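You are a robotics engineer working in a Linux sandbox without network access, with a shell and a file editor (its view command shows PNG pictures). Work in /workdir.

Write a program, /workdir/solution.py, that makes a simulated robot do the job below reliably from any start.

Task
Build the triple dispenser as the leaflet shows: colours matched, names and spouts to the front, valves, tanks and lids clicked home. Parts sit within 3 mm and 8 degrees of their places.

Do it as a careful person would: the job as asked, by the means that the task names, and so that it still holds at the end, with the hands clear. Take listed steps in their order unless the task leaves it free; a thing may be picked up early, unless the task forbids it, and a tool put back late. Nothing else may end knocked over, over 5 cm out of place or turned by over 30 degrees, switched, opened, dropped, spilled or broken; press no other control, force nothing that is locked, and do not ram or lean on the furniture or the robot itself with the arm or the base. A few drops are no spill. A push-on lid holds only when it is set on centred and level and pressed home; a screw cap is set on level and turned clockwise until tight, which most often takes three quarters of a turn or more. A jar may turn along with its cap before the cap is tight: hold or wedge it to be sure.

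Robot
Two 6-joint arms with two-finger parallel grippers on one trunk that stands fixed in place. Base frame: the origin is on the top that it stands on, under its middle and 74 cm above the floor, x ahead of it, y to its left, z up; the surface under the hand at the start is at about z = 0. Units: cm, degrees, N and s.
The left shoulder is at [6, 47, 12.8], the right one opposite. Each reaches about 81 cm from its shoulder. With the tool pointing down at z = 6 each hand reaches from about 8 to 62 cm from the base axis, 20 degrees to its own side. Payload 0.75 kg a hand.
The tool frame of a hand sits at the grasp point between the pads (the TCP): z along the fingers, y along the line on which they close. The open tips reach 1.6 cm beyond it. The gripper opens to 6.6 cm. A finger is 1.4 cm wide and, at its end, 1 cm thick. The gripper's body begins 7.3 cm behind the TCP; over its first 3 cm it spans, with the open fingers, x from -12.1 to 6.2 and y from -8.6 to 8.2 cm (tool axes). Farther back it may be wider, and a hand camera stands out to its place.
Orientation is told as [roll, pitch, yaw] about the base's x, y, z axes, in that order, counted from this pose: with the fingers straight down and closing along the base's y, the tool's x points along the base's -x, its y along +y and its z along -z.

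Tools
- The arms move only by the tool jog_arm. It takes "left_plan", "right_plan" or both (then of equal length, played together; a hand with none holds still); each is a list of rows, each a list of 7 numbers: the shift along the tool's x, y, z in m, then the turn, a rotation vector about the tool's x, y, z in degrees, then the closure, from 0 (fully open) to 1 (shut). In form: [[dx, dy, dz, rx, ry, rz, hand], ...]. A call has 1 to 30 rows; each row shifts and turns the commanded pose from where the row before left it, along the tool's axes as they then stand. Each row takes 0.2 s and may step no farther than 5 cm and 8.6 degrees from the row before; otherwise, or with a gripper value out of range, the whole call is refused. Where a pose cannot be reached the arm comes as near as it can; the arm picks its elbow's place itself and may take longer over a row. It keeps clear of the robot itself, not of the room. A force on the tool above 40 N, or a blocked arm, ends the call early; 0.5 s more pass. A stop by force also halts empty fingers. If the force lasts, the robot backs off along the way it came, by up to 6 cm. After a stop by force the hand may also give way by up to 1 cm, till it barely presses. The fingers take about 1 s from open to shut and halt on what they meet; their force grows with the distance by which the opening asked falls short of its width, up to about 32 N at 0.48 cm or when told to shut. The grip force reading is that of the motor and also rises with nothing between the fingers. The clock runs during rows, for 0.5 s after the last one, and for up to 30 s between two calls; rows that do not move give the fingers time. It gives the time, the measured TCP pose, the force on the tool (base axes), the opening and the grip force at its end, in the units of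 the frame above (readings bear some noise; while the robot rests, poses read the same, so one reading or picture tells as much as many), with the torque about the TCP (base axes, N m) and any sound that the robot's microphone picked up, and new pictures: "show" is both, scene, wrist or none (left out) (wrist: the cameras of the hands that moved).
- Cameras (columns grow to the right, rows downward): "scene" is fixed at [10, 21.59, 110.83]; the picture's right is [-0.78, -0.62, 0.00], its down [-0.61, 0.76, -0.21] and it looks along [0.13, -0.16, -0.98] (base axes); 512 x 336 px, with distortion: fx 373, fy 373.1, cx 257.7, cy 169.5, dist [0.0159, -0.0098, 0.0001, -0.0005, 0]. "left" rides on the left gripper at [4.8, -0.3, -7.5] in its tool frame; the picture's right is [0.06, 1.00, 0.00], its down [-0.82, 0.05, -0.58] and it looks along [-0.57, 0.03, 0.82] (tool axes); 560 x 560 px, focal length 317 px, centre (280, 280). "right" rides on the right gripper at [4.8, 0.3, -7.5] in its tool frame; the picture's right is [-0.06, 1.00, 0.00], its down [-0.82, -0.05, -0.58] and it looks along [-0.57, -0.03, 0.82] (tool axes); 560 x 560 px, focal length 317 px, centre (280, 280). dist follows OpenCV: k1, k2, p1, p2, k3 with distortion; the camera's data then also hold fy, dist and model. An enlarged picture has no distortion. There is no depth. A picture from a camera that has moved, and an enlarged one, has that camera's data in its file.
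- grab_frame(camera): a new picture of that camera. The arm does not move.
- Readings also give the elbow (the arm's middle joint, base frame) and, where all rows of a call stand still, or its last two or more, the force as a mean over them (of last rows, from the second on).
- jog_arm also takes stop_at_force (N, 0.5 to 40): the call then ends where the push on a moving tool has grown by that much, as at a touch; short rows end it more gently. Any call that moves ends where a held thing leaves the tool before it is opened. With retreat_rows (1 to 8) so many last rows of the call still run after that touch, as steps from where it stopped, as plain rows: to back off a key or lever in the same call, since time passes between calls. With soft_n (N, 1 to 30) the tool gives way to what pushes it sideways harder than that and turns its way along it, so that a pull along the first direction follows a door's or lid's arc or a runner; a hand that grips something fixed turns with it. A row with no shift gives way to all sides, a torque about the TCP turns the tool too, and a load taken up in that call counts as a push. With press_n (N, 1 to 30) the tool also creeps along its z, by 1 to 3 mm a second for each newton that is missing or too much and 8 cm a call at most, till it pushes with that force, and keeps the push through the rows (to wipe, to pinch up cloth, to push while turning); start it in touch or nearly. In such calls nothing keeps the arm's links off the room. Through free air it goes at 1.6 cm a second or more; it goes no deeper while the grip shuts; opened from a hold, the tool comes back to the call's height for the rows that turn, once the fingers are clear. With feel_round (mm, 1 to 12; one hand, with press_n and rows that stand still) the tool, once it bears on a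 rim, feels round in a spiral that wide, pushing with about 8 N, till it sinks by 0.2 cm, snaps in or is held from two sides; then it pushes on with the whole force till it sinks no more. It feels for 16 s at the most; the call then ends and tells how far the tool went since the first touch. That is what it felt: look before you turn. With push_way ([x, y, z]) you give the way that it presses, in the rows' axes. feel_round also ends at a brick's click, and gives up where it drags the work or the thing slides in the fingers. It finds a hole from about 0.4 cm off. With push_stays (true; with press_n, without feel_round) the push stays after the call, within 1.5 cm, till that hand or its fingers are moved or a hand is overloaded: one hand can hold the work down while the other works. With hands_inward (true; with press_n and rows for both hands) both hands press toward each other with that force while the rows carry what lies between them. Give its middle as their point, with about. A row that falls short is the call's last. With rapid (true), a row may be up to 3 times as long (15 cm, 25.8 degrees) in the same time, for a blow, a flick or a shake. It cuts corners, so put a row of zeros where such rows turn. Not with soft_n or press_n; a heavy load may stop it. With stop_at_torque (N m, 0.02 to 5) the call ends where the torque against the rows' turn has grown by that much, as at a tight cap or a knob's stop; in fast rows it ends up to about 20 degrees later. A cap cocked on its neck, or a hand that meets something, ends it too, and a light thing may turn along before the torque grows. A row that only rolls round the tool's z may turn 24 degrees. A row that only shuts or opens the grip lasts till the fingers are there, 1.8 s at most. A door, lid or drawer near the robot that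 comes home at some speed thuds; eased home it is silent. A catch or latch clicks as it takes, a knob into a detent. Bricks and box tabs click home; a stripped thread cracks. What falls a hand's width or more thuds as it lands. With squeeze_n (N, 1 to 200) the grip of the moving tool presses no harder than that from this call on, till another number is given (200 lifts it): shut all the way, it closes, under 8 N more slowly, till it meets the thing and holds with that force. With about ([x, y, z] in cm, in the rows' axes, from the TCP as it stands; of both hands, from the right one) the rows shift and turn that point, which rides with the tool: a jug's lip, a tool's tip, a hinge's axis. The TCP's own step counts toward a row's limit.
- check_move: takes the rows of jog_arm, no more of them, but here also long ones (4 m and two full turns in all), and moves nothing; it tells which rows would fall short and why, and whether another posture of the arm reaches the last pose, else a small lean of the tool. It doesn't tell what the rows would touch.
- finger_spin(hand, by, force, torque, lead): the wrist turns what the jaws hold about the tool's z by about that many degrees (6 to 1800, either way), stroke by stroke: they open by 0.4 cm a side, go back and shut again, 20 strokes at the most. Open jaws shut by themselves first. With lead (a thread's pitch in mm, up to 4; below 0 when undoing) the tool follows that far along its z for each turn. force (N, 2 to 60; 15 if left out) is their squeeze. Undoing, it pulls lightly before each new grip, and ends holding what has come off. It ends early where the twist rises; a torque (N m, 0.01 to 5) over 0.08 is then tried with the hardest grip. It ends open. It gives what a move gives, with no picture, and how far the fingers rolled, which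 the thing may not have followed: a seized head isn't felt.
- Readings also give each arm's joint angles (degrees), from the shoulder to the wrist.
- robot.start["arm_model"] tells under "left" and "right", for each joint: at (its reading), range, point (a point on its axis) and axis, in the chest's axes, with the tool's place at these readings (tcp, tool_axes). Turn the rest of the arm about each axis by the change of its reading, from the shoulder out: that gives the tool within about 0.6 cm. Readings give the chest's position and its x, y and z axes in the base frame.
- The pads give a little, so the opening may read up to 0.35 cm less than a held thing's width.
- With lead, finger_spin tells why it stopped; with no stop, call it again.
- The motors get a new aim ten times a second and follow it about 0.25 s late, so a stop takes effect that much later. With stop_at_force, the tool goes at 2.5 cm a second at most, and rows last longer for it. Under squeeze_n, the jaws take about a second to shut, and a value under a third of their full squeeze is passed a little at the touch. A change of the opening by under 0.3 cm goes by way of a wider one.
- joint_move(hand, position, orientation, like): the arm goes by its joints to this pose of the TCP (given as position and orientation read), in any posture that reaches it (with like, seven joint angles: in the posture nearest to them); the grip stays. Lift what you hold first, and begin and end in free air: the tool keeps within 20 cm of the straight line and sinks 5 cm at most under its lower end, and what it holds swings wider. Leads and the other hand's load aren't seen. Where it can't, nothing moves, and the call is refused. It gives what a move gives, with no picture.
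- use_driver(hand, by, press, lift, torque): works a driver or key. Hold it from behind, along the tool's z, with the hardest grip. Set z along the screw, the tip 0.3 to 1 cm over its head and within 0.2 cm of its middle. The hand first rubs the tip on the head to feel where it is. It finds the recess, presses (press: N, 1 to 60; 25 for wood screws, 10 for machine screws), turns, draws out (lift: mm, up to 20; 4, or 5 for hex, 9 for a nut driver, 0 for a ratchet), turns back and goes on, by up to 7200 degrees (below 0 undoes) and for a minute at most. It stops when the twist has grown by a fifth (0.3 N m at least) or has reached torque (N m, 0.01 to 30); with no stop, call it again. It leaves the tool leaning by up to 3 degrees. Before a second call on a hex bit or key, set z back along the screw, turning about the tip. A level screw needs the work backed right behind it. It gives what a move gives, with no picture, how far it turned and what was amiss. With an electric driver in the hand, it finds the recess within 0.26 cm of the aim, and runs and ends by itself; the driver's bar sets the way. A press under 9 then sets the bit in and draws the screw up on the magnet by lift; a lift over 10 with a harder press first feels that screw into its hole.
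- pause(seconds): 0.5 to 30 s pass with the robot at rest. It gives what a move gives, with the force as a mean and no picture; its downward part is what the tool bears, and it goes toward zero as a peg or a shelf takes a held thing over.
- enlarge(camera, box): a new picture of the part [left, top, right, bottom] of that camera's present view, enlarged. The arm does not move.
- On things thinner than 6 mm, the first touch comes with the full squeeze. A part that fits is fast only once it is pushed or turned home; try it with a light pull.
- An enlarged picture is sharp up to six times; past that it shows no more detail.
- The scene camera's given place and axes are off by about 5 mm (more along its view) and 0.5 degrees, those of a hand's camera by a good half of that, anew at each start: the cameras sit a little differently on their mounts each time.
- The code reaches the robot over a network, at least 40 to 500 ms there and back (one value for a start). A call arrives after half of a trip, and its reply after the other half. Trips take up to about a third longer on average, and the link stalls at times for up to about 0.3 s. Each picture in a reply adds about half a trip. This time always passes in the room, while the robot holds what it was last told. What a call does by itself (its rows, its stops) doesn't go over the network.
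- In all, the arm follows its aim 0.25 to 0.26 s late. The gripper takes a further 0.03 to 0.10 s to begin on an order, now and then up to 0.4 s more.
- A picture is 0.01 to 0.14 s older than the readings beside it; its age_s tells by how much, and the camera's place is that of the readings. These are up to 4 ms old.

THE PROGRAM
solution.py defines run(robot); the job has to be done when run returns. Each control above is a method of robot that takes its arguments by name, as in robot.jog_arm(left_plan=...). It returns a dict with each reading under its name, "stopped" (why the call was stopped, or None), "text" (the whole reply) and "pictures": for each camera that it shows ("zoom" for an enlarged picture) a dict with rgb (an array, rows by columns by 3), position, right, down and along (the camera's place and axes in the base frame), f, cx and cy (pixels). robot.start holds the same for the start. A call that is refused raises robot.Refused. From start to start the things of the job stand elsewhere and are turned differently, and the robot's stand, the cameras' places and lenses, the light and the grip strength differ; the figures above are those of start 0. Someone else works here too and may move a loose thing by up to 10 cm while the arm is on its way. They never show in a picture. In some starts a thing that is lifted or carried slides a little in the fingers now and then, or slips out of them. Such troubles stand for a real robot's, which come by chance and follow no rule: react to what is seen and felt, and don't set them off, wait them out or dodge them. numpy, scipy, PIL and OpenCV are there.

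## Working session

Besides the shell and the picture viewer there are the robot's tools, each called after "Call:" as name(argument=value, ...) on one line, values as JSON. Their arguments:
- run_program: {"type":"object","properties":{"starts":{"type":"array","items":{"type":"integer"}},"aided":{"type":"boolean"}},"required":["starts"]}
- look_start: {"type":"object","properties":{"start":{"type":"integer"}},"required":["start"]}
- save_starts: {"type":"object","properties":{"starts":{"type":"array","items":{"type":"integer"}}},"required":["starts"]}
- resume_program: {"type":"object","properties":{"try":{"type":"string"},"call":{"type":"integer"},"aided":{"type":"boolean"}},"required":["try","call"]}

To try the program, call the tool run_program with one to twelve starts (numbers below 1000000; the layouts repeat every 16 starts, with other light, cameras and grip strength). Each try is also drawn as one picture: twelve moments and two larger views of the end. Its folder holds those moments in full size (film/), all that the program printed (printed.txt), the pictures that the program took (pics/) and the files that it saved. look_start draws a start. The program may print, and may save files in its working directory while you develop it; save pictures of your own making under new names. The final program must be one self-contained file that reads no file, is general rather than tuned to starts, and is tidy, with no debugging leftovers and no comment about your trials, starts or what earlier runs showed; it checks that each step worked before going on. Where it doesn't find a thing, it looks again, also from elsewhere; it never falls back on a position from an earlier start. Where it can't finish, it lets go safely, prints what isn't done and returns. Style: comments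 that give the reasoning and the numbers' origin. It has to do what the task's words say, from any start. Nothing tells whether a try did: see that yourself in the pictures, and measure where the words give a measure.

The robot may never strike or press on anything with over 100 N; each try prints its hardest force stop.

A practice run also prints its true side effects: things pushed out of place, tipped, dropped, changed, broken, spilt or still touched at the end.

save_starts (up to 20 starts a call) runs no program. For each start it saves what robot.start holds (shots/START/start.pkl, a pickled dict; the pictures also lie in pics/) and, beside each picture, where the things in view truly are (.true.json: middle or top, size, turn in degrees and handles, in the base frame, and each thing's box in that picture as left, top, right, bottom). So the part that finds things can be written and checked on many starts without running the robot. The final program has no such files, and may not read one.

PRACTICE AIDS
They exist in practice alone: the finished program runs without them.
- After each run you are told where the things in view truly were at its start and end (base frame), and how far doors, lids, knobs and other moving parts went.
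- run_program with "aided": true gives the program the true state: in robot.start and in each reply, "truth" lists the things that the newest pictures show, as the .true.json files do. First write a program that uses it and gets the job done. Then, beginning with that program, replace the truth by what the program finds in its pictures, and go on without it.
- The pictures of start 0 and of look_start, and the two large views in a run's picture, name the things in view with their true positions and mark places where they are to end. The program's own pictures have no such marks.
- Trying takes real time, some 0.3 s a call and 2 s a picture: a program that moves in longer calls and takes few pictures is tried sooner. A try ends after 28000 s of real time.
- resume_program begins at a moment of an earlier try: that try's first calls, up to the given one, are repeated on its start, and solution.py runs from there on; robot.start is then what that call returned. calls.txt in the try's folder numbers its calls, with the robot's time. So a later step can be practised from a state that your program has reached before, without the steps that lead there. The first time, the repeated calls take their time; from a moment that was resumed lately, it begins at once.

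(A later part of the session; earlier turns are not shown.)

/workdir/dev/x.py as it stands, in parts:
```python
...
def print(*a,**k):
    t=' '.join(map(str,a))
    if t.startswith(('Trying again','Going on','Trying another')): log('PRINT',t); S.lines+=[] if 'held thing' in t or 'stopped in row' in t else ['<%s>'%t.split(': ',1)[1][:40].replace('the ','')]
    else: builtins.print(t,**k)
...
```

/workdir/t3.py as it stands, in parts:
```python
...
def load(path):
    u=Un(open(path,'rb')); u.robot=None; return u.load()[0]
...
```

Call:
run_program(starts=[4000,4001,4002,4003,51204,51205,51206,51207,730008,730009,730010,730011], aided=false)

```text
start 4000: the program ran to its end; ended at 1015 s after 662 calls; force stops 0; side effects: none; picture: runs/054_start4000/film.png
truly, at the start (base frame, cm): name plate middle [15.7, -16.6, 1.2], turned 131.0 degrees; rubber seal middle [16.5, 18.6, 0.5], turned 110.0 degrees; strainer middle [23.8, 10.5, 1.5], turned 38.0 degrees; name plate middle [49.2, -20.2, 1.2], turned -143.0 degrees; rubber seal middle [49.0, 7.9, 0.5], turned -74.0 degrees; strainer middle [49.9, -0.7, 1.5], turned -83.0 degrees; name plate middle [52.6, -6.6, 1.2], turned -10.0 degrees; rubber seal middle [32.6, 40.7, 0.5], turned -85.0 degrees; strainer middle [38.5, -18.6, 1.5], turned -115.0 degrees; dosing valve middle [31.1, 49.5, 2.6], turned 72.0 degrees; dispenser tank middle [40.4, 32.2, 4.0], turned -92.0 degrees; tank lid middle [38.9, -28.6, 1.2], turned 55.0 degrees; dosing valve middle [30.9, 30.4, 2.6], turned -95.0 degrees; dispenser tank middle [51.8, 42.2, 4.0], turned -171.0 degrees; tank lid middle [41.2, -9.5, 1.2], turned -82.0 degrees; dosing valve middle [40.6, 40.3, 2.6], turned -96.0 degrees
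truly, at the end (base frame, cm): name plate middle [27.3, 18.5, 1.8], turned -90.0 degrees; name plate middle [27.3, 10.0, 1.8], turned -90.0 degrees; rubber seal middle [36.5, 1.5, 6.9], turned -97.0 degrees; strainer middle [36.5, 10.0, 14.1], turned -103.0 degrees; name plate middle [27.3, 1.5, 1.8], turned -90.0 degrees; dosing valve middle [35.2, 18.5, 5.4], turned -90.0 degrees; dispenser tank middle [36.5, 18.5, 10.4], turned -106.0 degrees; tank lid middle [36.5, 18.5, 14.8], turned 151.0 degrees; dosing valve middle [35.2, 10.0, 5.4], turned -90.0 degrees; dispenser tank middle [36.5, 10.0, 10.4], turned 130.0 degrees; tank lid middle [36.5, 10.0, 14.8], turned -129.0 degrees; dosing valve middle [35.2, 1.5, 5.4], turned -90.0 degrees; dispenser tank middle [36.5, 1.5, 10.4], turned -136.0 degrees; tank lid middle [36.5, 1.5, 14.8], turned -106.0 degrees
The dispenser is built.

start 4001: the program ran to its end; ended at 932 s after 635 calls; force stops 0; side effects: none; picture: runs/054_start4001/film.png
truly, at the start (base frame, cm): name plate middle [16.1, -18.5, 1.2], turned 119.0 degrees; rubber seal middle [39.6, 12.6, 0.5], turned 169.0 degrees; strainer middle [20.7, -26.2, 1.5], turned -81.0 degrees; name plate middle [11.8, -29.9, 1.2], turned -66.0 degrees; rubber seal middle [28.7, 42.5, 0.5], turned 70.0 degrees; strainer middle [44.3, -15.2, 1.5], turned -53.0 degrees; name plate middle [28.1, -16.0, 1.2], turned 112.0 degrees; rubber seal middle [44.1, 44.1, 0.5], turned 79.0 degrees; strainer middle [56.9, -20.2, 1.5], turned 43.0 degrees; dosing valve middle [26.4, 50.3, 2.6], turned 126.0 degrees; dispenser tank middle [40.8, 33.2, 4.0], turned -65.0 degrees; tank lid middle [46.6, -33.4, 1.2], turned -57.0 degrees; dosing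 valve middle [31.5, 24.4, 2.6], turned -70.0 degrees; dispenser tank middle [55.1, 39.7, 4.0], turned 177.0 degrees; tank lid middle [36.6, -16.0, 1.2], turned -91.0 degrees; dispenser tank middle [45.8, 23.7, 4.0], turned -83.0 degrees
truly, at the end (base frame, cm): name plate middle [22.3, 13.5, 1.8], turned -90.0 degrees; name plate middle [22.3, 5.0, 1.8], turned -90.0 degrees; strainer middle [31.5, 5.0, 14.1], turned -41.0 degrees; name plate middle [22.3, -3.5, 1.8], turned -89.0 degrees; rubber seal middle [31.5, -3.4, 6.9], turned 17.0 degrees; dosing valve middle [30.2, 13.5, 5.4], turned -90.0 degrees; dispenser tank middle [31.5, 13.5, 10.4], turned -106.0 degrees; tank lid middle [31.5, 13.5, 14.8], turned 40.0 degrees; dosing valve middle [30.2, 5.0, 5.4], turned -90.0 degrees; dispenser tank middle [31.5, 5.0, 10.4], turned 118.0 degrees; tank lid middle [31.5, 5.0, 14.8], turned -110.0 degrees; dosing valve middle [30.2, -3.5, 5.4], turned -90.0 degrees; dispenser tank middle [31.5, -3.5, 10.4], turned -103.0 degrees; tank lid middle [31.5, -3.5, 14.8], turned -37.0 degrees
The dispenser is built.

start 4002: the program ran to its end; ended at 1371 s after 843 calls; force stops 0; side effects: none; picture: runs/054_start4002/film.png
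truly, at the start (base frame, cm): name plate middle [41.2, 0.3, 1.2], turned -171.0 degrees; rubber seal middle [59.3, 54.8, 0.5], turned 147.0 degrees; strainer middle [50.4, -15.5, 1.5], turned -110.0 degrees; name plate middle [16.5, -9.5, 1.2], turned 164.0 degrees; rubber seal middle [47.3, 29.0, 0.5], turned -23.0 degrees; strainer middle [44.7, -25.7, 1.5], turned -166.0 degrees; name plate middle [42.3, 5.5, 1.2], turned 2.0 degrees; strainer middle [47.7, -7.2, 1.5], turned 91.0 degrees; dosing valve middle [26.6, 56.5, 2.6], turned -108.0 degrees; dispenser tank middle [34.0, 42.4, 4.0], turned -87.0 degrees; tank lid middle [25.7, -23.2, 1.2], turned -142.0 degrees; dosing valve middle [17.6, 32.8, 2.6], turned -79.0 degrees; dispenser tank middle [48.1, 44.1, 4.0], turned -105.0 degrees; tank lid middle [26.4, -5.5, 1.2], turned -80.0 degrees; dosing valve middle [21.9, 43.6, 2.6], turned -81.0 degrees; dispenser tank middle [38.9, 29.4, 4.0], turned -120.0 degrees
truly, at the end (base frame, cm): name plate middle [22.3, 23.5, 1.8], turned -90.0 degrees; name plate middle [22.3, 15.0, 1.8], turned -90.0 degrees; name plate middle [22.3, 6.5, 1.8], turned -90.0 degrees; dosing valve middle [30.2, 23.5, 5.4], turned -90.0 degrees; dispenser tank middle [31.5, 23.5, 10.4], turned -111.0 degrees; tank lid middle [31.5, 23.5, 14.8], turned -61.0 degrees; dosing valve middle [30.2, 15.0, 5.4], turned -90.0 degrees; dispenser tank middle [31.5, 15.0, 10.4], turned -162.0 degrees; tank lid middle [31.5, 15.0, 14.8], turned -59.0 degrees; dosing valve middle [30.2, 6.5, 5.4], turned -90.0 degrees; dispenser tank middle [31.5, 6.5, 10.4], turned 97.0 degrees; tank lid middle [31.5, 6.5, 14.8], turned -73.0 degrees
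Trying again: there is no clear way.
Trying again: the left arm ended early: stopped in row 4 (left hand): the held thing left the tool; the commanded pose is now the measured one.
Trying again: the left arm ended early: stopped in row 10 (left hand): the held thing left the tool; the commanded pose is now the measured one.
The dispenser is built.

start 4003: the program ran to its end; ended at 1159 s after 756 calls; force stops 0; side effects: none; picture: runs/054_start4003/film.png
truly, at the start (base frame, cm): name plate middle [25.9, -28.7, 1.2], turned 62.0 degrees; rubber seal middle [53.4, 49.4, 0.5], turned 150.0 degrees; strainer middle [20.1, 6.1, 1.5], turned -56.0 degrees; name plate middle [51.5, -9.8, 1.2], turned 132.0 degrees; rubber seal middle [37.2, 27.1, 0.5], turned 146.0 degrees; strainer middle [46.7, 18.3, 1.5], turned -60.0 degrees; name plate middle [51.8, -3.0, 1.2], turned -152.0 degrees; rubber seal middle [38.0, 34.9, 0.5], turned 89.0 degrees; strainer middle [56.8, -18.5, 1.5], turned 5.0 degrees; dosing valve middle [19.6, 38.5, 2.6], turned -64.0 degrees; dispenser tank middle [47.5, 38.3, 4.0], turned -104.0 degrees; tank lid middle [43.1, -30.0, 1.2], turned 62.0 degrees; dosing valve middle [28.7, 29.0, 2.6], turned -72.0 degrees; dispenser tank middle [34.8, 54.8, 4.0], turned -98.0 degrees; tank lid middle [43.9, -4.4, 1.2], turned -117.0 degrees; dosing valve middle [36.1, 41.7, 2.6], turned -74.0 degrees
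truly, at the end (base frame, cm): name plate middle [27.2, 18.5, 1.8], turned -90.0 degrees; name plate middle [27.3, 10.0, 1.8], turned -90.0 degrees; rubber seal middle [36.5, 10.0, 6.9], turned 136.0 degrees; name plate middle [27.3, 1.5, 1.8], turned -90.0 degrees; dosing valve middle [35.2, 18.5, 5.4], turned -90.0 degrees; dispenser tank middle [36.5, 18.5, 10.4], turned -141.0 degrees; tank lid middle [36.5, 18.5, 14.8], turned 161.0 degrees; dosing valve middle [35.2, 10.0, 5.4], turned -90.0 degrees; dispenser tank middle [36.5, 10.0, 10.4], turned -177.0 degrees; tank lid middle [36.5, 10.0, 14.8], turned -156.0 degrees; dosing valve middle [35.2, 1.5, 5.4], turned -90.0 degrees; dispenser tank middle [36.5, 1.5, 10.4], turned -109.0 degrees; tank lid middle [36.5, 1.5, 14.8], turned 117.0 degrees
Trying again: there is no room for the hand at the blue valve.
Trying again: there is no room for the hand at the seal.
The dispenser is built.

start 51204: the program ran to its end; ended at 1140 s after 679 calls; force stops 0; side effects: none; picture: runs/054_start51204/film.png
truly, at the start (base frame, cm): name plate middle [32.7, -19.7, 1.2], turned 107.0 degrees; rubber seal middle [33.3, 56.7, 0.5], turned 90.0 degrees; strainer middle [22.1, -27.9, 1.5], turned -103.0 degrees; name plate middle [19.8, -14.7, 1.2], turned -59.0 degrees; rubber seal middle [18.3, 8.4, 0.5], turned 143.0 degrees; strainer middle [53.4, -28.7, 1.5], turned -129.0 degrees; name plate middle [46.2, -7.8, 1.2], turned -81.0 degrees; rubber seal middle [44.7, 24.4, 0.5], turned -62.0 degrees; strainer middle [49.9, 8.6, 1.5], turned -125.0 degrees; dosing valve middle [22.1, 50.5, 2.6], turned -78.0 degrees; dispenser tank middle [42.4, 39.7, 4.0], turned -62.0 degrees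; tank lid middle [40.8, -30.7, 1.2], turned 103.0 degrees; dosing valve middle [21.3, 26.7, 2.6], turned -96.0 degrees; dispenser tank middle [47.4, 51.1, 4.0], turned -162.0 degrees; tank lid middle [29.5, -11.2, 1.2], turned -14.0 degrees; dosing valve middle [29.7, 37.5, 2.6], turned -121.0 degrees
truly, at the end (base frame, cm): name plate middle [27.3, 18.5, 1.8], turned -90.0 degrees; name plate middle [27.3, 10.0, 1.8], turned -90.0 degrees; rubber seal middle [36.5, 1.6, 6.9], turned 165.0 degrees; name plate middle [27.3, 1.5, 1.8], turned -90.0 degrees; dosing valve middle [35.2, 18.5, 5.4], turned -90.0 degrees; dispenser tank middle [36.5, 18.5, 10.4], turned -82.0 degrees; tank lid middle [36.5, 18.5, 14.8], turned -158.0 degrees; dosing valve middle [35.2, 10.0, 5.4], turned -90.0 degrees; dispenser tank middle [36.5, 10.0, 10.4], turned 157.0 degrees; tank lid middle [36.5, 10.0, 14.8], turned -35.0 degrees; dosing valve middle [35.2, 1.5, 5.4], turned -90.0 degrees; dispenser tank middle [36.5, 1.5, 10.4], turned 43.0 degrees; tank lid middle [36.5, 1.5, 14.8], turned -114.0 degrees
Trying again: the orange tank is not where it was.
The dispenser is built.

start 51205: the program ran to its end; ended at 1313 s after 749 calls; force stops 0; side effects: none; picture: runs/054_start51205/film.png
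truly, at the start (base frame, cm): name plate middle [14.1, -26.2, 1.2], turned -143.0 degrees; rubber seal middle [17.3, 15.7, 0.5], turned -140.0 degrees; strainer middle [17.5, -2.9, 1.5], turned -115.0 degrees; name plate middle [45.6, -29.7, 1.2], turned -103.0 degrees; rubber seal middle [50.7, 24.9, 0.5], turned -133.0 degrees; strainer middle [51.9, -5.5, 1.5], turned 165.0 degrees; name plate middle [54.3, -13.5, 1.2], turned 102.0 degrees; rubber seal middle [19.4, 24.3, 0.5], turned 120.0 degrees; strainer middle [60.3, -12.2, 1.5], turned -9.0 degrees; dosing valve middle [19.7, 40.0, 2.6], turned -124.0 degrees; dispenser tank middle [45.4, 39.6, 4.0], turned -64.0 degrees; tank lid middle [29.3, -22.6, 1.2], turned 87.0 degrees; dosing valve middle [30.4, 30.7, 2.6], turned -94.0 degrees; dispenser tank middle [51.0, 51.0, 4.0], turned -111.0 degrees; tank lid middle [32.2, -13.1, 1.2], turned -77.0 degrees; dosing valve middle [32.5, 44.5, 2.6], turned 21.0 degrees
truly, at the end (base frame, cm): name plate middle [27.3, 18.5, 1.8], turned -90.0 degrees; name plate middle [27.3, 10.0, 1.8], turned -90.0 degrees; name plate middle [27.3, 1.5, 1.8], turned -90.0 degrees; rubber seal middle [36.5, 1.5, 6.9], turned 104.0 degrees; dosing valve middle [35.2, 18.5, 5.4], turned -90.0 degrees; dispenser tank middle [36.5, 18.5, 10.4], turned -103.0 degrees; tank lid middle [36.5, 18.5, 14.8], turned 173.0 degrees; dosing valve middle [35.2, 10.0, 5.4], turned -90.0 degrees; dispenser tank middle [36.5, 10.0, 10.4], turned -176.0 degrees; tank lid middle [36.5, 10.0, 14.8], turned -56.0 degrees; dosing valve middle [35.2, 1.5, 5.4], turned -90.0 degrees; dispenser tank middle [36.5, 1.5, 10.4], turned -130.0 degrees; tank lid middle [36.5, 1.5, 14.8], turned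 46.0 degrees
Trying again: the orange valve is not where it was.
The dispenser is built.

start 51206: the program ran to its end; ended at 1156 s after 714 calls; force stops 0; side effects: none; picture: runs/054_start51206/film.png
truly, at the start (base frame, cm): name plate middle [21.3, 1.8, 1.2], turned 176.0 degrees; rubber seal middle [21.4, -14.1, 0.5], turned 20.0 degrees; strainer middle [62.9, -25.4, 1.5], turned -171.0 degrees; name plate middle [14.0, -7.1, 1.2], turned -82.0 degrees; rubber seal middle [22.0, -3.5, 0.5], turned -147.0 degrees; strainer middle [44.5, 2.5, 1.5], turned -62.0 degrees; name plate middle [59.2, -17.5, 1.2], turned 41.0 degrees; rubber seal middle [44.2, 11.0, 0.5], turned 52.0 degrees; strainer middle [31.0, -25.8, 1.5], turned -126.0 degrees; dosing valve middle [34.2, 40.4, 2.6], turned -105.0 degrees; dispenser tank middle [39.7, 29.1, 4.0], turned -65.0 degrees; tank lid middle [37.8, -44.0, 1.2], turned 33.0 degrees; dosing valve middle [23.3, 19.3, 2.6], turned -84.0 degrees; dispenser tank middle [47.2, 38.1, 4.0], turned -124.0 degrees; tank lid middle [45.0, -14.1, 1.2], turned -109.0 degrees; dosing valve middle [26.4, 28.2, 2.6], turned -104.0 degrees
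truly, at the end (base frame, cm): name plate middle [27.3, 8.5, 1.8], turned -90.0 degrees; name plate middle [27.3, 0.0, 1.8], turned -91.0 degrees; strainer middle [36.5, 8.5, 14.1], turned -104.0 degrees; name plate middle [27.3, -8.5, 1.8], turned -90.0 degrees; rubber seal middle [36.5, 0.0, 6.9], turned -29.0 degrees; dosing valve middle [35.2, 8.5, 5.4], turned -90.0 degrees; dispenser tank middle [36.5, 8.5, 10.4], turned -105.0 degrees; tank lid middle [36.5, 8.5, 14.8], turned 32.0 degrees; dosing valve middle [35.2, 0.0, 5.4], turned -90.0 degrees; dispenser tank middle [36.5, 0.0, 10.4], turned -164.0 degrees; tank lid middle [36.5, 0.0, 14.8], turned -150.0 degrees; dosing valve middle [35.2, -8.5, 5.4], turned -90.0 degrees; dispenser tank middle [36.5, -8.5, 10.4], turned 155.0 degrees; tank lid middle [36.5, -8.5, 14.8], turned 114.0 degrees
The dispenser is built.

start 51207: the program ran to its end; ended at 986 s after 658 calls; force stops 0; side effects: none; picture: runs/054_start51207/film.png
truly, at the start (base frame, cm): name plate middle [41.3, -1.7, 1.2], turned 35.0 degrees; rubber seal middle [54.4, 49.4, 0.5], turned 102.0 degrees; strainer middle [18.9, -25.4, 1.5], turned -148.0 degrees; name plate middle [39.6, -17.1, 1.2], turned -85.0 degrees; rubber seal middle [49.1, 40.0, 0.5], turned -53.0 degrees; strainer middle [42.2, 16.5, 1.5], turned -70.0 degrees; name plate middle [53.7, -23.6, 1.2], turned 4.0 degrees; rubber seal middle [34.0, 50.5, 0.5], turned 107.0 degrees; strainer middle [23.6, -4.8, 1.5], turned -179.0 degrees; dosing valve middle [19.5, 52.2, 2.6], turned -107.0 degrees; dispenser tank middle [33.5, 41.5, 4.0], turned -85.0 degrees; tank lid middle [36.0, -26.0, 1.2], turned -84.0 degrees; dosing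 valve middle [21.8, 34.7, 2.6], turned -66.0 degrees; dispenser tank middle [34.8, 59.5, 4.0], turned -91.0 degrees; tank lid middle [31.9, -5.5, 1.2], turned -83.0 degrees; dosing valve middle [23.0, 44.3, 2.6], turned -97.0 degrees
truly, at the end (base frame, cm): name plate middle [22.3, 23.5, 1.8], turned -90.0 degrees; name plate middle [22.3, 15.0, 1.8], turned -90.0 degrees; strainer middle [31.5, 15.0, 14.1], turned -93.0 degrees; name plate middle [22.3, 6.5, 1.8], turned -90.0 degrees; rubber seal middle [31.5, 15.0, 6.9], turned -13.0 degrees; dosing valve middle [30.2, 23.5, 5.4], turned -90.0 degrees; dispenser tank middle [31.5, 23.5, 10.4], turned -123.0 degrees; tank lid middle [31.5, 23.5, 14.8], turned -4.0 degrees; dosing valve middle [30.2, 15.0, 5.4], turned -90.0 degrees; dispenser tank middle [31.5, 15.0, 10.4], turned -174.0 degrees; tank lid middle [31.5, 15.0, 14.8], turned -69.0 degrees; dosing valve middle [30.2, 6.5, 5.4], turned -90.0 degrees; dispenser tank middle [31.5, 6.5, 10.4], turned -144.0 degrees; tank lid middle [31.5, 6.5, 14.8], turned -38.0 degrees
The dispenser is built.

start 730008: the program ran to its end; ended at 1091 s after 680 calls; force stops 0; side effects: none; picture: runs/054_start730008/film.png
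truly, at the start (base frame, cm): name plate middle [22.6, 15.8, 1.2], turned -23.0 degrees; rubber seal middle [44.4, 14.3, 0.5], turned 138.0 degrees; strainer middle [51.4, 22.3, 1.5], turned 1.0 degrees; name plate middle [50.8, -24.7, 1.2], turned 159.0 degrees; rubber seal middle [47.7, 56.3, 0.5], turned -58.0 degrees; strainer middle [16.6, -5.8, 1.5], turned 77.0 degrees; name plate middle [21.2, 3.1, 1.2], turned -40.0 degrees; rubber seal middle [44.9, 20.4, 0.5], turned -51.0 degrees; strainer middle [16.5, -14.9, 1.5], turned 121.0 degrees; dosing valve middle [31.6, 52.1, 2.6], turned -84.0 degrees; dispenser tank middle [39.9, 46.9, 4.0], turned -78.0 degrees; tank lid middle [33.3, -20.4, 1.2], turned -42.0 degrees; dosing valve middle [18.3, 32.9, 2.6], turned -102.0 degrees; dispenser tank middle [59.8, 42.8, 4.0], turned -105.0 degrees; tank lid middle [46.7, 3.5, 1.2], turned 59.0 degrees; dosing valve middle [27.9, 41.0, 2.6], turned -80.0 degrees
truly, at the end (base frame, cm): name plate middle [27.3, 23.5, 1.8], turned -90.0 degrees; name plate middle [27.3, 15.0, 1.8], turned -90.0 degrees; name plate middle [27.3, 6.5, 1.8], turned -90.0 degrees; dosing valve middle [35.2, 23.5, 5.4], turned -90.0 degrees; dispenser tank middle [36.5, 23.5, 10.4], turned -118.0 degrees; tank lid middle [36.5, 23.5, 14.8], turned 42.0 degrees; dosing valve middle [35.2, 15.0, 5.4], turned -90.0 degrees; dispenser tank middle [36.5, 15.0, 10.4], turned -150.0 degrees; tank lid middle [36.5, 15.0, 14.8], turned 79.0 degrees; dosing valve middle [35.2, 6.5, 5.4], turned -90.0 degrees; dispenser tank middle [36.5, 6.5, 10.4], turned 176.0 degrees; tank lid middle [36.5, 6.5, 14.8], turned 116.0 degrees
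Trying again: the left arm ended early: stopped in row 8 (left hand): the held thing left the tool; the commanded pose is now the measured one.
The dispenser is built.

start 730009: the program ran to its end; ended at 1110 s after 754 calls; force stops 1, the hardest at 49 N; side effects: none; picture: runs/054_start730009/film.png
truly, at the start (base frame, cm): name plate middle [12.8, -19.1, 1.2], turned 150.0 degrees; rubber seal middle [25.1, 43.2, 0.5], turned -89.0 degrees; strainer middle [23.0, -6.3, 1.5], turned 94.0 degrees; name plate middle [14.9, 11.2, 1.2], turned 158.0 degrees; rubber seal middle [37.8, 20.8, 0.5], turned -171.0 degrees; strainer middle [25.0, -24.3, 1.5], turned 62.0 degrees; name plate middle [51.0, -26.4, 1.2], turned 9.0 degrees; rubber seal middle [53.1, 44.7, 0.5], turned -74.0 degrees; strainer middle [42.0, 10.0, 1.5], turned -102.0 degrees; dosing valve middle [28.5, 54.3, 2.6], turned 157.0 degrees; dispenser tank middle [52.1, 38.6, 4.0], turned -4.0 degrees; tank lid middle [41.5, -30.6, 1.2], turned -176.0 degrees; dosing valve middle [17.6, 36.0, 2.6], turned -80.0 degrees; dispenser tank middle [40.4, 49.9, 4.0], turned -109.0 degrees; tank lid middle [41.0, -4.8, 1.2], turned -107.0 degrees; dosing valve middle [28.2, 36.2, 2.6], turned -57.0 degrees
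truly, at the end (base frame, cm): name plate middle [22.3, 23.5, 1.8], turned -90.0 degrees; name plate middle [22.3, 15.0, 1.8], turned -90.0 degrees; name plate middle [22.3, 6.5, 1.8], turned -90.0 degrees; rubber seal middle [31.5, 6.5, 6.9], turned 145.0 degrees; dosing valve middle [30.2, 23.5, 5.4], turned -90.0 degrees; dispenser tank middle [31.5, 23.5, 10.4], turned -27.0 degrees; tank lid middle [31.5, 23.5, 14.8], turned -75.0 degrees; dosing valve middle [30.2, 15.0, 5.4], turned -90.0 degrees; dispenser tank middle [31.5, 15.0, 10.4], turned -170.0 degrees; tank lid middle [31.5, 15.0, 14.8], turned -88.0 degrees; dosing valve middle [30.2, 6.5, 5.4], turned -90.0 degrees; dispenser tank middle [31.5, 6.5, 10.4], turned -163.0 degrees; tank lid middle [31.5, 6.5, 14.8], turned -44.0 degrees
Trying again: the left arm ended early: stopped in row 1 (left hand): the force on the tool passed its limit at 49 N (the readings are from after the stop); the commanded pose is now the measured one.
The dispenser is built.

start 730010: the program ran to its end; ended at 1181 s after 718 calls; force stops 0; side effects: none; picture: runs/054_start730010/film.png
truly, at the start (base frame, cm): name plate middle [49.9, -11.7, 1.2], turned -57.0 degrees; rubber seal middle [51.3, -1.4, 0.5], turned -23.0 degrees; strainer middle [44.2, -0.2, 1.5], turned -130.0 degrees; name plate middle [62.6, -30.4, 1.2], turned 174.0 degrees; rubber seal middle [31.7, 33.7, 0.5], turned 176.0 degrees; strainer middle [14.1, -8.3, 1.5], turned 142.0 degrees; name plate middle [23.1, -4.1, 1.2], turned 67.0 degrees; rubber seal middle [46.4, 16.1, 0.5], turned -177.0 degrees; strainer middle [35.9, -50.2, 1.5], turned 23.0 degrees; dosing valve middle [18.3, 32.6, 2.6],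 turned -102.0 degrees; dispenser tank middle [39.8, 21.3, 4.0], turned -84.0 degrees; tank lid middle [49.9, -30.2, 1.2], turned -53.0 degrees; dosing valve middle [19.4, 9.3, 2.6], turned -139.0 degrees; dispenser tank middle [46.4, 29.1, 4.0], turned -79.0 degrees; tank lid middle [38.3, -19.0, 1.2], turned 133.0 degrees; dosing valve middle [18.1, 19.2, 2.6], turned 17.0 degrees
truly, at the end (base frame, cm): name plate middle [27.3, 8.5, 1.8], turned -90.0 degrees; strainer middle [36.5, -8.5, 14.1], turned -33.0 degrees; name plate middle [27.3, 0.0, 1.8], turned -89.0 degrees; name plate middle [27.3, -8.5, 1.8], turned -90.0 degrees; rubber seal middle [36.5, 0.0, 6.9], turned 123.0 degrees; dosing valve middle [35.2, 8.5, 5.4], turned -90.0 degrees; dispenser tank middle [36.5, 8.5, 10.4], turned -109.0 degrees; tank lid middle [36.5, 8.5, 14.8], turned -73.0 degrees; dosing valve middle [35.2, 0.0, 5.4], turned -90.0 degrees; dispenser tank middle [36.5, 0.0, 10.4], turned -119.0 degrees; tank lid middle [36.5, 0.0, 14.9], turned 49.0 degrees; dosing valve middle [35.2, -8.5, 5.4], turned -90.0 degrees; dispenser tank middle [36.5, -8.5, 10.4], turned -28.0 degrees; tank lid middle [36.5, -8.5, 14.8], turned -81.0 degrees
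Trying again: the right hand met something on its way down.
Trying again: the blue plate is not where it was.
The dispenser is built.

start 730011: the program ran to its end; ended at 1266 s after 817 calls; force stops 0; side effects: none; picture: runs/054_start730011/film.png
truly, at the start (base frame, cm): name plate middle [17.8, -23.3, 1.2], turned 150.0 degrees; rubber seal middle [53.9, 3.9, 0.5], turned -169.0 degrees; strainer middle [49.8, -16.3, 1.5], turned -50.0 degrees; name plate middle [53.0, -25.2, 1.2], turned -170.0 degrees; rubber seal middle [50.7, 56.0, 0.5], turned -76.0 degrees; strainer middle [16.0, 2.0, 1.5], turned 50.0 degrees; name plate middle [24.6, -20.6, 1.2], turned 104.0 degrees; rubber seal middle [52.5, 17.2, 0.5], turned 21.0 degrees; strainer middle [46.5, 0.8, 1.5], turned 20.0 degrees; dosing valve middle [30.9, 50.6, 2.6], turned 137.0 degrees; dispenser tank middle [54.5, 39.5, 4.0], turned -112.0 degrees; tank lid middle [44.1, -35.7, 1.2], turned -118.0 degrees; dosing valve middle [33.2, 29.0, 2.6], turned -62.0 degrees; dispenser tank middle [46.5, 50.1, 4.0], turned -101.0 degrees; tank lid middle [36.1, -11.5, 1.2], turned 175.0 degrees; dosing valve middle [31.6, 39.4, 2.6], turned -82.0 degrees
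truly, at the end (base frame, cm): name plate middle [27.3, 18.5, 1.8], turned -90.0 degrees; rubber seal middle [36.5, 1.5, 6.9], turned 150.0 degrees; strainer middle [36.5, 1.5, 14.1], turned -30.0 degrees; name plate middle [27.3, 10.0, 1.8], turned -90.0 degrees; name plate middle [27.3, 1.5, 1.8], turned -90.0 degrees; strainer middle [36.5, 10.0, 14.1], turned -24.0 degrees; dosing valve middle [35.2, 18.5, 5.4], turned -90.0 degrees; dispenser tank middle [36.5, 18.5, 10.4], turned -147.0 degrees; tank lid middle [36.5, 18.5, 14.8], turned -22.0 degrees; dosing valve middle [35.2, 10.0, 5.4], turned -90.0 degrees; dispenser tank middle [36.5, 10.0, 10.4], turned -161.0 degrees; tank lid middle [36.5, 10.0, 14.8], turned -123.0 degrees; dosing valve middle [35.2, 1.5, 5.4], turned -90.0 degrees; dispenser tank middle [36.5, 1.5, 10.4], turned -141.0 degrees; tank lid middle [36.5, 1.5, 14.8], turned 161.0 degrees
Trying again: the blue plate does not go in.
The dispenser is built.
```

```bash
cd /workdir; cd runs/054_start730009; cat printed.txt; grep -v -E "^[0-9]+ [0-9.]+ s [a-z_]+$" calls.txt | head; grep -n pause calls.txt; ls pics | wc -l; ls pics | head -5; cat pics/$(ls pics | grep json | sed -n 20p); ls film
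```

```text
Trying again: the left arm ended early: stopped in row 1 (left hand): the force on the tool passed its limit at 49 N (the readings are from after the stop); the commanded pose is now the measured one.
The dispenser is built.
322
000_left.json
000_left.png
000_right.json
000_right.png
000_scene.json
{"position": [16.23, 2.03, 22.78], "right": [-0.7336, 0.6795, 0.0158], "down": [0.307, 0.3106, 0.8997], "along": [0.6063, 0.6648, -0.4364], "f": 317.0, "cx": 280.0, "cy": 280.0, "age_s": 0.028}00_0s.png
01_37s.png
02_81s.png
03_117s.png
04_178s.png
05_265s.png
06_365s.png
07_504s.png
08_692s.png
09_814s.png
10_953s.png
11_1110s.png
```

View /workdir/runs/054_start730009/film.png

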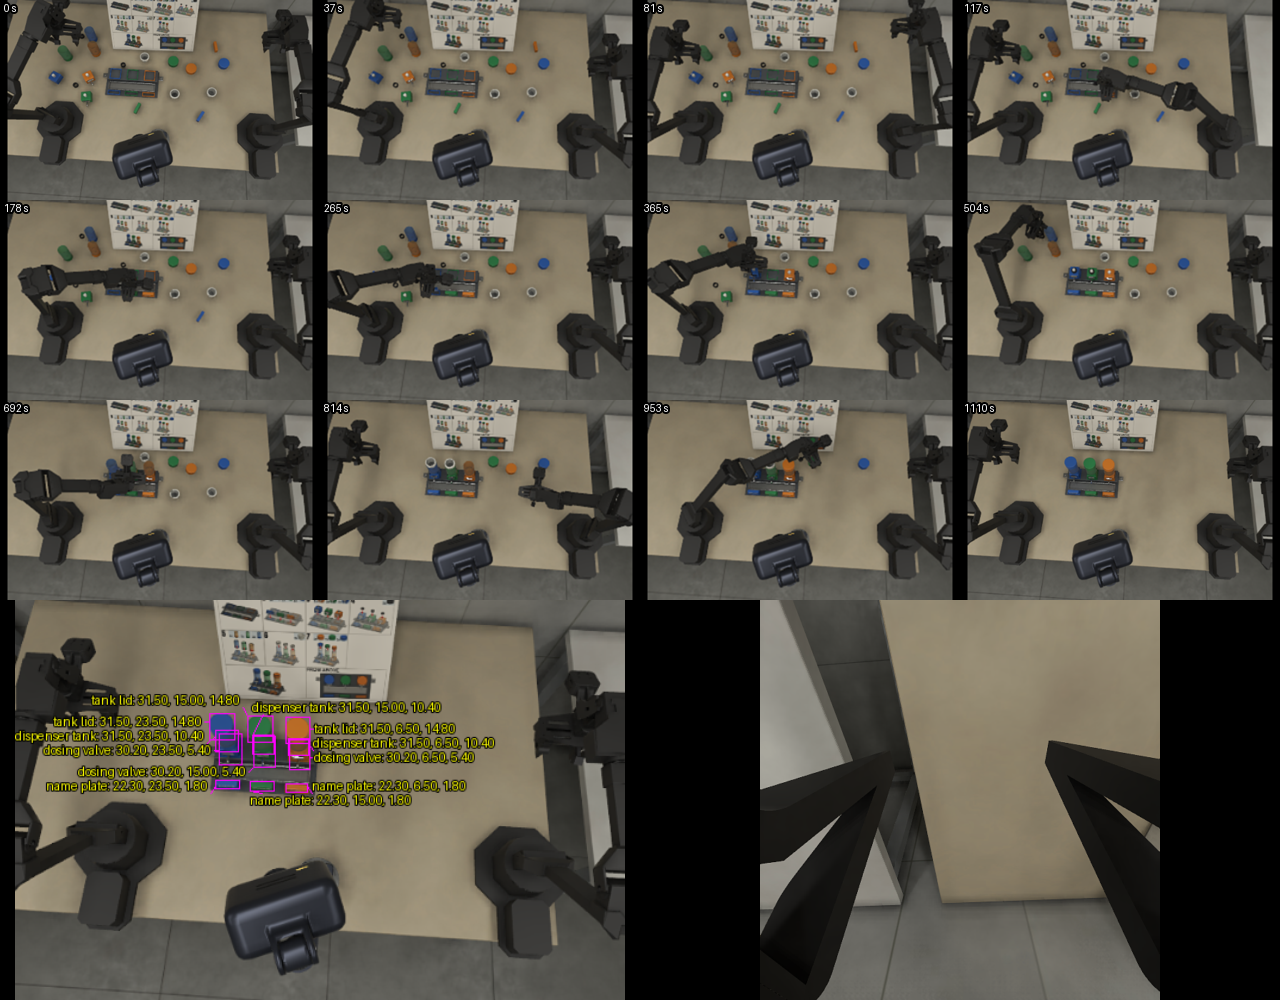

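```bash
cd /workdir; cat > seq.py <<'E'
import sys,glob,json,re
d=sys.argv[1]
calls=[l.split() for l in open(d+'/calls.txt') if l[0].isdigit()]
pics=sorted((f for f in glob.glob(d+'/pics/*.json') if not f.split('/')[-1].startswith('000')),key=lambda f:int(f.split('/')[-1].split('_')[0]))
k=0;out=[];j=0
for c in calls:
    if c[3] in('grab_frame','enlarge'):
        p=json.load(open(pics[k])); name=pics[k].split('/')[-1][:-5]; k+=1
        if c[3]=='enlarge': out.append((c[0],'z')); continue
        out.append((c[0],'%s\nc%s t%.0f %s(%.0f,%.0f,%.0f)'%(' j%d'%j,c[0],float(c[1]),name,*p['position']))); j=0
    elif c[3]=='jog_arm': j+=1
    else: out.append((c[0],' '+c[3][:5]))
a,b=(int(x) for x in sys.argv[2:4]) if len(sys.argv)>2 else (0,1e9)
print(''.join(t for n,t in out if a<=int(n)<=b).replace('\n',' | ').replace('_left','L').replace('_right','R'))
E
python3 seq.py runs/054_start730009 80 760
```

```text
 j1 | c81 t136 101R(14,2,19) j0 | c82 t136 102R(14,2,19) j3 | c86 t149 107L(20,10,19) j1 | c88 t151 109L(19,10,14) j8 | c97 t162 119L(19,10,14) j1 | c99 t168 122L(22,20,15)z j10 | c111 t182 135L(22,20,15) j1 | c113 t187 137L(10,22,16) j0 | c114 t187 138L(10,22,16) j2 | c117 t200 142R(17,-22,19) j1 | c119 t202 144R(17,-23,14) j7 | c127 t211 153R(17,-22,14) j2 | c130 t223 157R(9,4,13) j11 | c142 t247 171L(9,3,19) j1 | c144 t249 173L(8,4,14) j7 | c152 t258 181L(9,4,14) j2 | c155 t266 185L(22,28,15) j2 | c158 t273 188L(22,29,14)z check check check check check check check check check check check check check check check check check check j17 | c195 t301 227L(26,34,19) j1 | c197 t304 229L(26,34,14) j7 | c205 t314 238L(26,34,14) j1 | c207 t318 240L(27,6,17)z j11 | c220 t338 254L(29,58,19) j1 | c222 t343 256L(29,58,14) j7 | c230 t352 265L(29,58,14) j1 | c232 t358 267L(27,23,17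)z check check check check check check check check check check check check check check check check check check j13 | c265 t380 301L(18,35,21) check j1 | c268 t384 304L(18,35,16) j7 | c276 t394 313L(18,35,16) j1 | c278 t398 315L(31,15,18)z check j11 | c292 t416 330L(20,45,19) check j1 | c295 t420 333L(21,44,13) j7 | c303 t429 342L(21,44,13) j1 | c305 t432 344L(28,26,21)z j12 | c319 t449 358L(28,26,20) j1 | c321 t453 361L(34,21,19) j1 | c323 t456 363L(33,21,13) j7 | c331 t465 371L(33,21,13) j1 | c333 t469 373L(29,19,21)z j12 | c347 t486 388L(29,19,19) j1 | c349 t493 390L(53,41,19) j1 | c351 t496 392L(53,41,13) j7 | c359 t506 401L(53,41,13) j2 | c362 t514 404L(29,11,21)z j13 | c377 t532 420L(29,11,20) j1 | c379 t539 422L(48,40,20) j1 | c381 t541 424L(48,40,18) j7 | c389 t550 432L(47,40,18) j1 | c391 t555 434L(27,26,25) j3 | c395 t559 438L(28,26,22) j7 | c403 t569 447L(28,26,25) j1 | c405 t571 449L(28,26,27) j10 | c416 t588 460L(39,36,20) j1 | c418 t590 463L(39,36,18) j7 | c426 t600 471L(39,36,18) j1 | c428 t604 473L(29,11,25) j4 | c433 t610 478L(29,11,22) j6 | c440 t618 485L(29,10,25) j1 | c442 t621 487L(29,10,26) j10 | c453 t640 499L(36,49,21) j1 | c455 t641 501L(36,50,18) j7 | c463 t651 509L(36,49,18) j1 | c465 t656 512L(29,19,25) j3 | c469 t661 516L(29,19,22) j7 | c477 t670 524L(28,19,25) j1 | c479 t673 526L(29,19,27) j9 | c489 t689 536L(21,15,20) j1 | c491 t692 539L(21,15,11) j10 | c502 t712 550L(39,13,18) j1 | c504 t716 552L(38,13,15) j7 | c512 t726 560L(38,13,15) j1 | c514 t730 563L(29,19,29) j5 | c520 t737 569L(29,19,26) j8 | c529 t748 578L(28,19,29) j1 | c531 t753 580L(23,-2,18) j1 | c533 t756 582L(22,-1,15) j8 | c542 t767 591L(22,-1,15) j1 | c544 t772 594L(28,26,29) j4 | c549 t778 599L(27,27,26) j2 | c552 t782 602L(27,26,29) j3 | c556 t786 606L(28,26,27) j7 | c564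 t796 614L(28,26,29) j2 | c567 t803 617R(17,-24,16) j1 | c569 t806 619R(17,-24,13) j7 | c577 t815 628R(18,-24,12) j1 | c579 t825 630R(28,-1,26) j3 | c583 t829 634R(28,-0,24) j6 | c590 t838 641R(28,-0,27) j1 | c592 t846 643R(30,-15,16) j1 | c594 t852 645R(30,-14,11) j9 | c604 t864 656R(30,-14,11) j1 | c606 t870 658R(30,-2,26) j3 | c610 t874 662R(30,-2,23) j10 | c621 t888 673R(30,-2,25) j1 | c623 t891 675R(28,-0,26) j11 | c635 t914 688R(22,6,23) j1 | c637 t916 690R(22,6,12) j11 | c649 t945 702L(37,1,17) j1 | c651 t950 704L(37,1,12) j7 | c659 t960 713L(37,1,12) j1 | c661 t965 715L(26,19,28) j2 | c664 t968 718L(26,19,27) j3 | c668 t973 722L(26,19,25) j7 | c676 t983 730L(26,20,27) j1 | c678 t986 732L(29,19,29) j11 | c690 t1013 745R(37,-32,19) j1 | c692 t1015 747R(37,-32,14) j7 | c700 t1024 755R(37,-32,13) j1 | c702 t1029 757R(15,-11,13) j12 | c715 t1054 770L(15,-1,19) j1 | c717 t1056 772L(15,-1,14) j7 | c725 t1066 781L(15,-1,14) j1 | c727 t1071 783L(27,26,29) j4 | c732 t1077 788L(27,26,26) j7 | c740 t1086 796L(27,27,29) j1 | c742 t1089 798L(28,26,29)
```

```bash
cd /workdir/runs/054_start730009; sed -n 153,196p calls.txt | grep -v check_move | tr '\n' ';'; ls pics | grep -E "^(18|19)[0-9].*png"; python3 - <<'E'
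import cv2,numpy as np,glob
fs=['pics/181_left.png','pics/185_left.png','pics/188_left.png']+glob.glob('pics/189_zoom.png')
cv2.imwrite('/workdir/v/a.png',np.hstack([cv2.resize(cv2.imread(f),(420,420),interpolation=cv2.INTER_AREA) for f in fs]))
E
```

```text
153 265.4 s jog_arm;154 266.4 s jog_arm;155 266.5 s grab_frame;156 271.3 s jog_arm;157 272.7 s jog_arm;158 272.8 s grab_frame;159 274.4 s jog_arm;160 275.6 s jog_arm;161 276.9 s jog_arm;162 276.9 s enlarge;163 278.9 s jog_arm;164 280.1 s jog_arm;165 281.3 s jog_arm;166 282.5 s jog_arm;167 283.7 s jog_arm;168 284.9 s jog_arm;169 286.1 s jog_arm;170 287.4 s jog_arm;171 288.6 s jog_arm;172 289.8 s jog_arm;173 290.8 s jog_arm;174 292.4 s jog_arm;175 294.0 s jog_arm;194 301.1 s jog_arm;195 301.2 s grab_frame;196 304.3 s jog_arm;181_left.png
185_left.png
188_left.png
192_zoom.png
```

View /workdir/v/a.png

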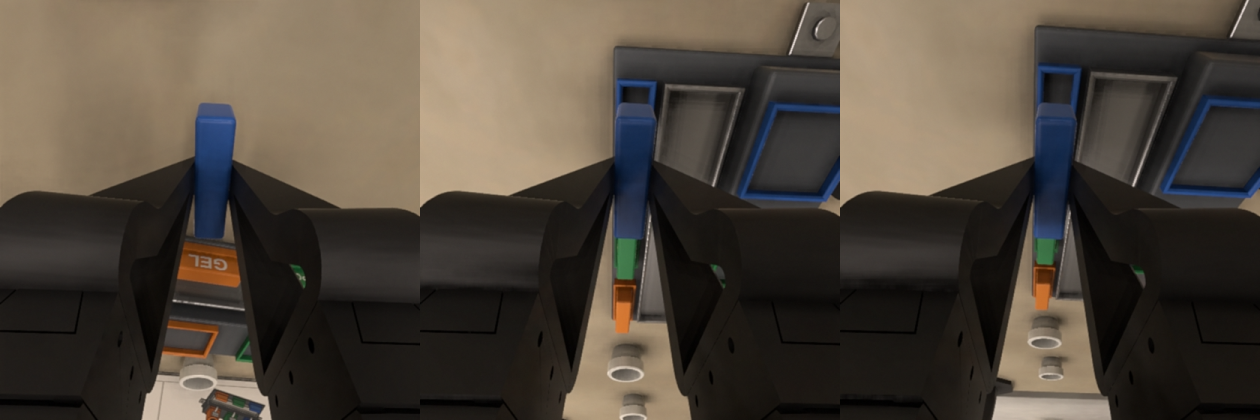

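```bash
cd /workdir; cat > solution.py <<'E'
def run(robot):
    r=robot.start
    print({k:v for k,v in r.items() if k.startswith('left') and 'joint' not in k and 'elbow' not in k}, r.get('stopped'), r.get('heard'))
E
```

```text
(no output)
```

Call:
resume_program(try="runs/054_start730009", call=172, aided=true)

```text
start 730009: the program ran to its end; ended at 288 s after 0 calls; force stops 0; side effects: triple plate soap is still touched; picture: runs/055_start730009/film.png
truly, at the start (base frame, cm): name plate middle [12.8, -19.1, 1.2], turned 150.0 degrees; rubber seal middle [25.1, 43.2, 0.5], turned -89.0 degrees; strainer middle [23.0, -6.3, 1.5], turned 94.0 degrees; name plate middle [14.9, 11.2, 1.2], turned 158.0 degrees; rubber seal middle [37.8, 20.8, 0.5], turned -171.0 degrees; strainer middle [25.0, -24.3, 1.5], turned 62.0 degrees; name plate middle [51.0, -26.4, 1.2], turned 9.0 degrees; rubber seal middle [53.1, 44.7, 0.5], turned -74.0 degrees; strainer middle [42.0, 10.0, 1.5], turned -102.0 degrees; dosing valve middle [28.5, 54.3, 2.6], turned 157.0 degrees; dispenser tank middle [52.1, 38.6, 4.0], turned -4.0 degrees; tank lid middle [41.5, -30.6, 1.2], turned -176.0 degrees; dosing valve middle [17.6, 36.0, 2.6], turned -80.0 degrees; dispenser tank middle [40.4, 49.9, 4.0], turned -109.0 degrees; tank lid middle [41.0, -4.8, 1.2], turned -107.0 degrees; dosing valve middle [28.2, 36.2, 2.6], turned -57.0 degrees
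truly, at the end (base frame, cm): name plate middle [22.3, 23.5, 2.0], turned -91.0 degrees; rubber seal middle [25.1, 43.2, 0.5], turned -89.0 degrees; strainer middle [23.0, -6.3, 1.5], turned 94.0 degrees; name plate middle [22.3, 15.0, 1.8], turned -90.0 degrees; rubber seal middle [37.8, 20.8, 0.5], turned -171.0 degrees; strainer middle [25.0, -24.3, 1.5], turned 62.0 degrees; name plate middle [22.3, 6.5, 1.8], turned -90.0 degrees; rubber seal middle [53.1, 44.7, 0.5], turned -74.0 degrees; strainer middle [42.0, 10.0, 1.5], turned -102.0 degrees; dosing valve middle [28.5, 54.3, 2.6], turned 157.0 degrees; dispenser tank middle [52.1, 38.6, 4.0], turned -4.0 degrees; tank lid middle [41.5, -30.6, 1.2], turned -176.0 degrees; dosing valve middle [17.6, 36.0, 2.6], turned -80.0 degrees; dispenser tank middle [40.4, 49.9, 4.0], turned -109.0 degrees; tank lid middle [41.0, -4.8, 1.2], turned -107.0 degrees; dosing valve middle [28.2, 36.2, 2.6], turned -57.0 degrees
{'left_position': [22.22, 23.63, 3.35], 'left_orientation': [-2.5, -7.4, -86.9], 'left_contact_force': [1.2, -0.2, 22.5], 'left_mean force': [0.85, -0.94, 20.99], 'left_wrist_torque': [0.53, -0.1, -0.05], 'left_grip_width': 1.26, 'left_grip_force': 33.0} None None
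```

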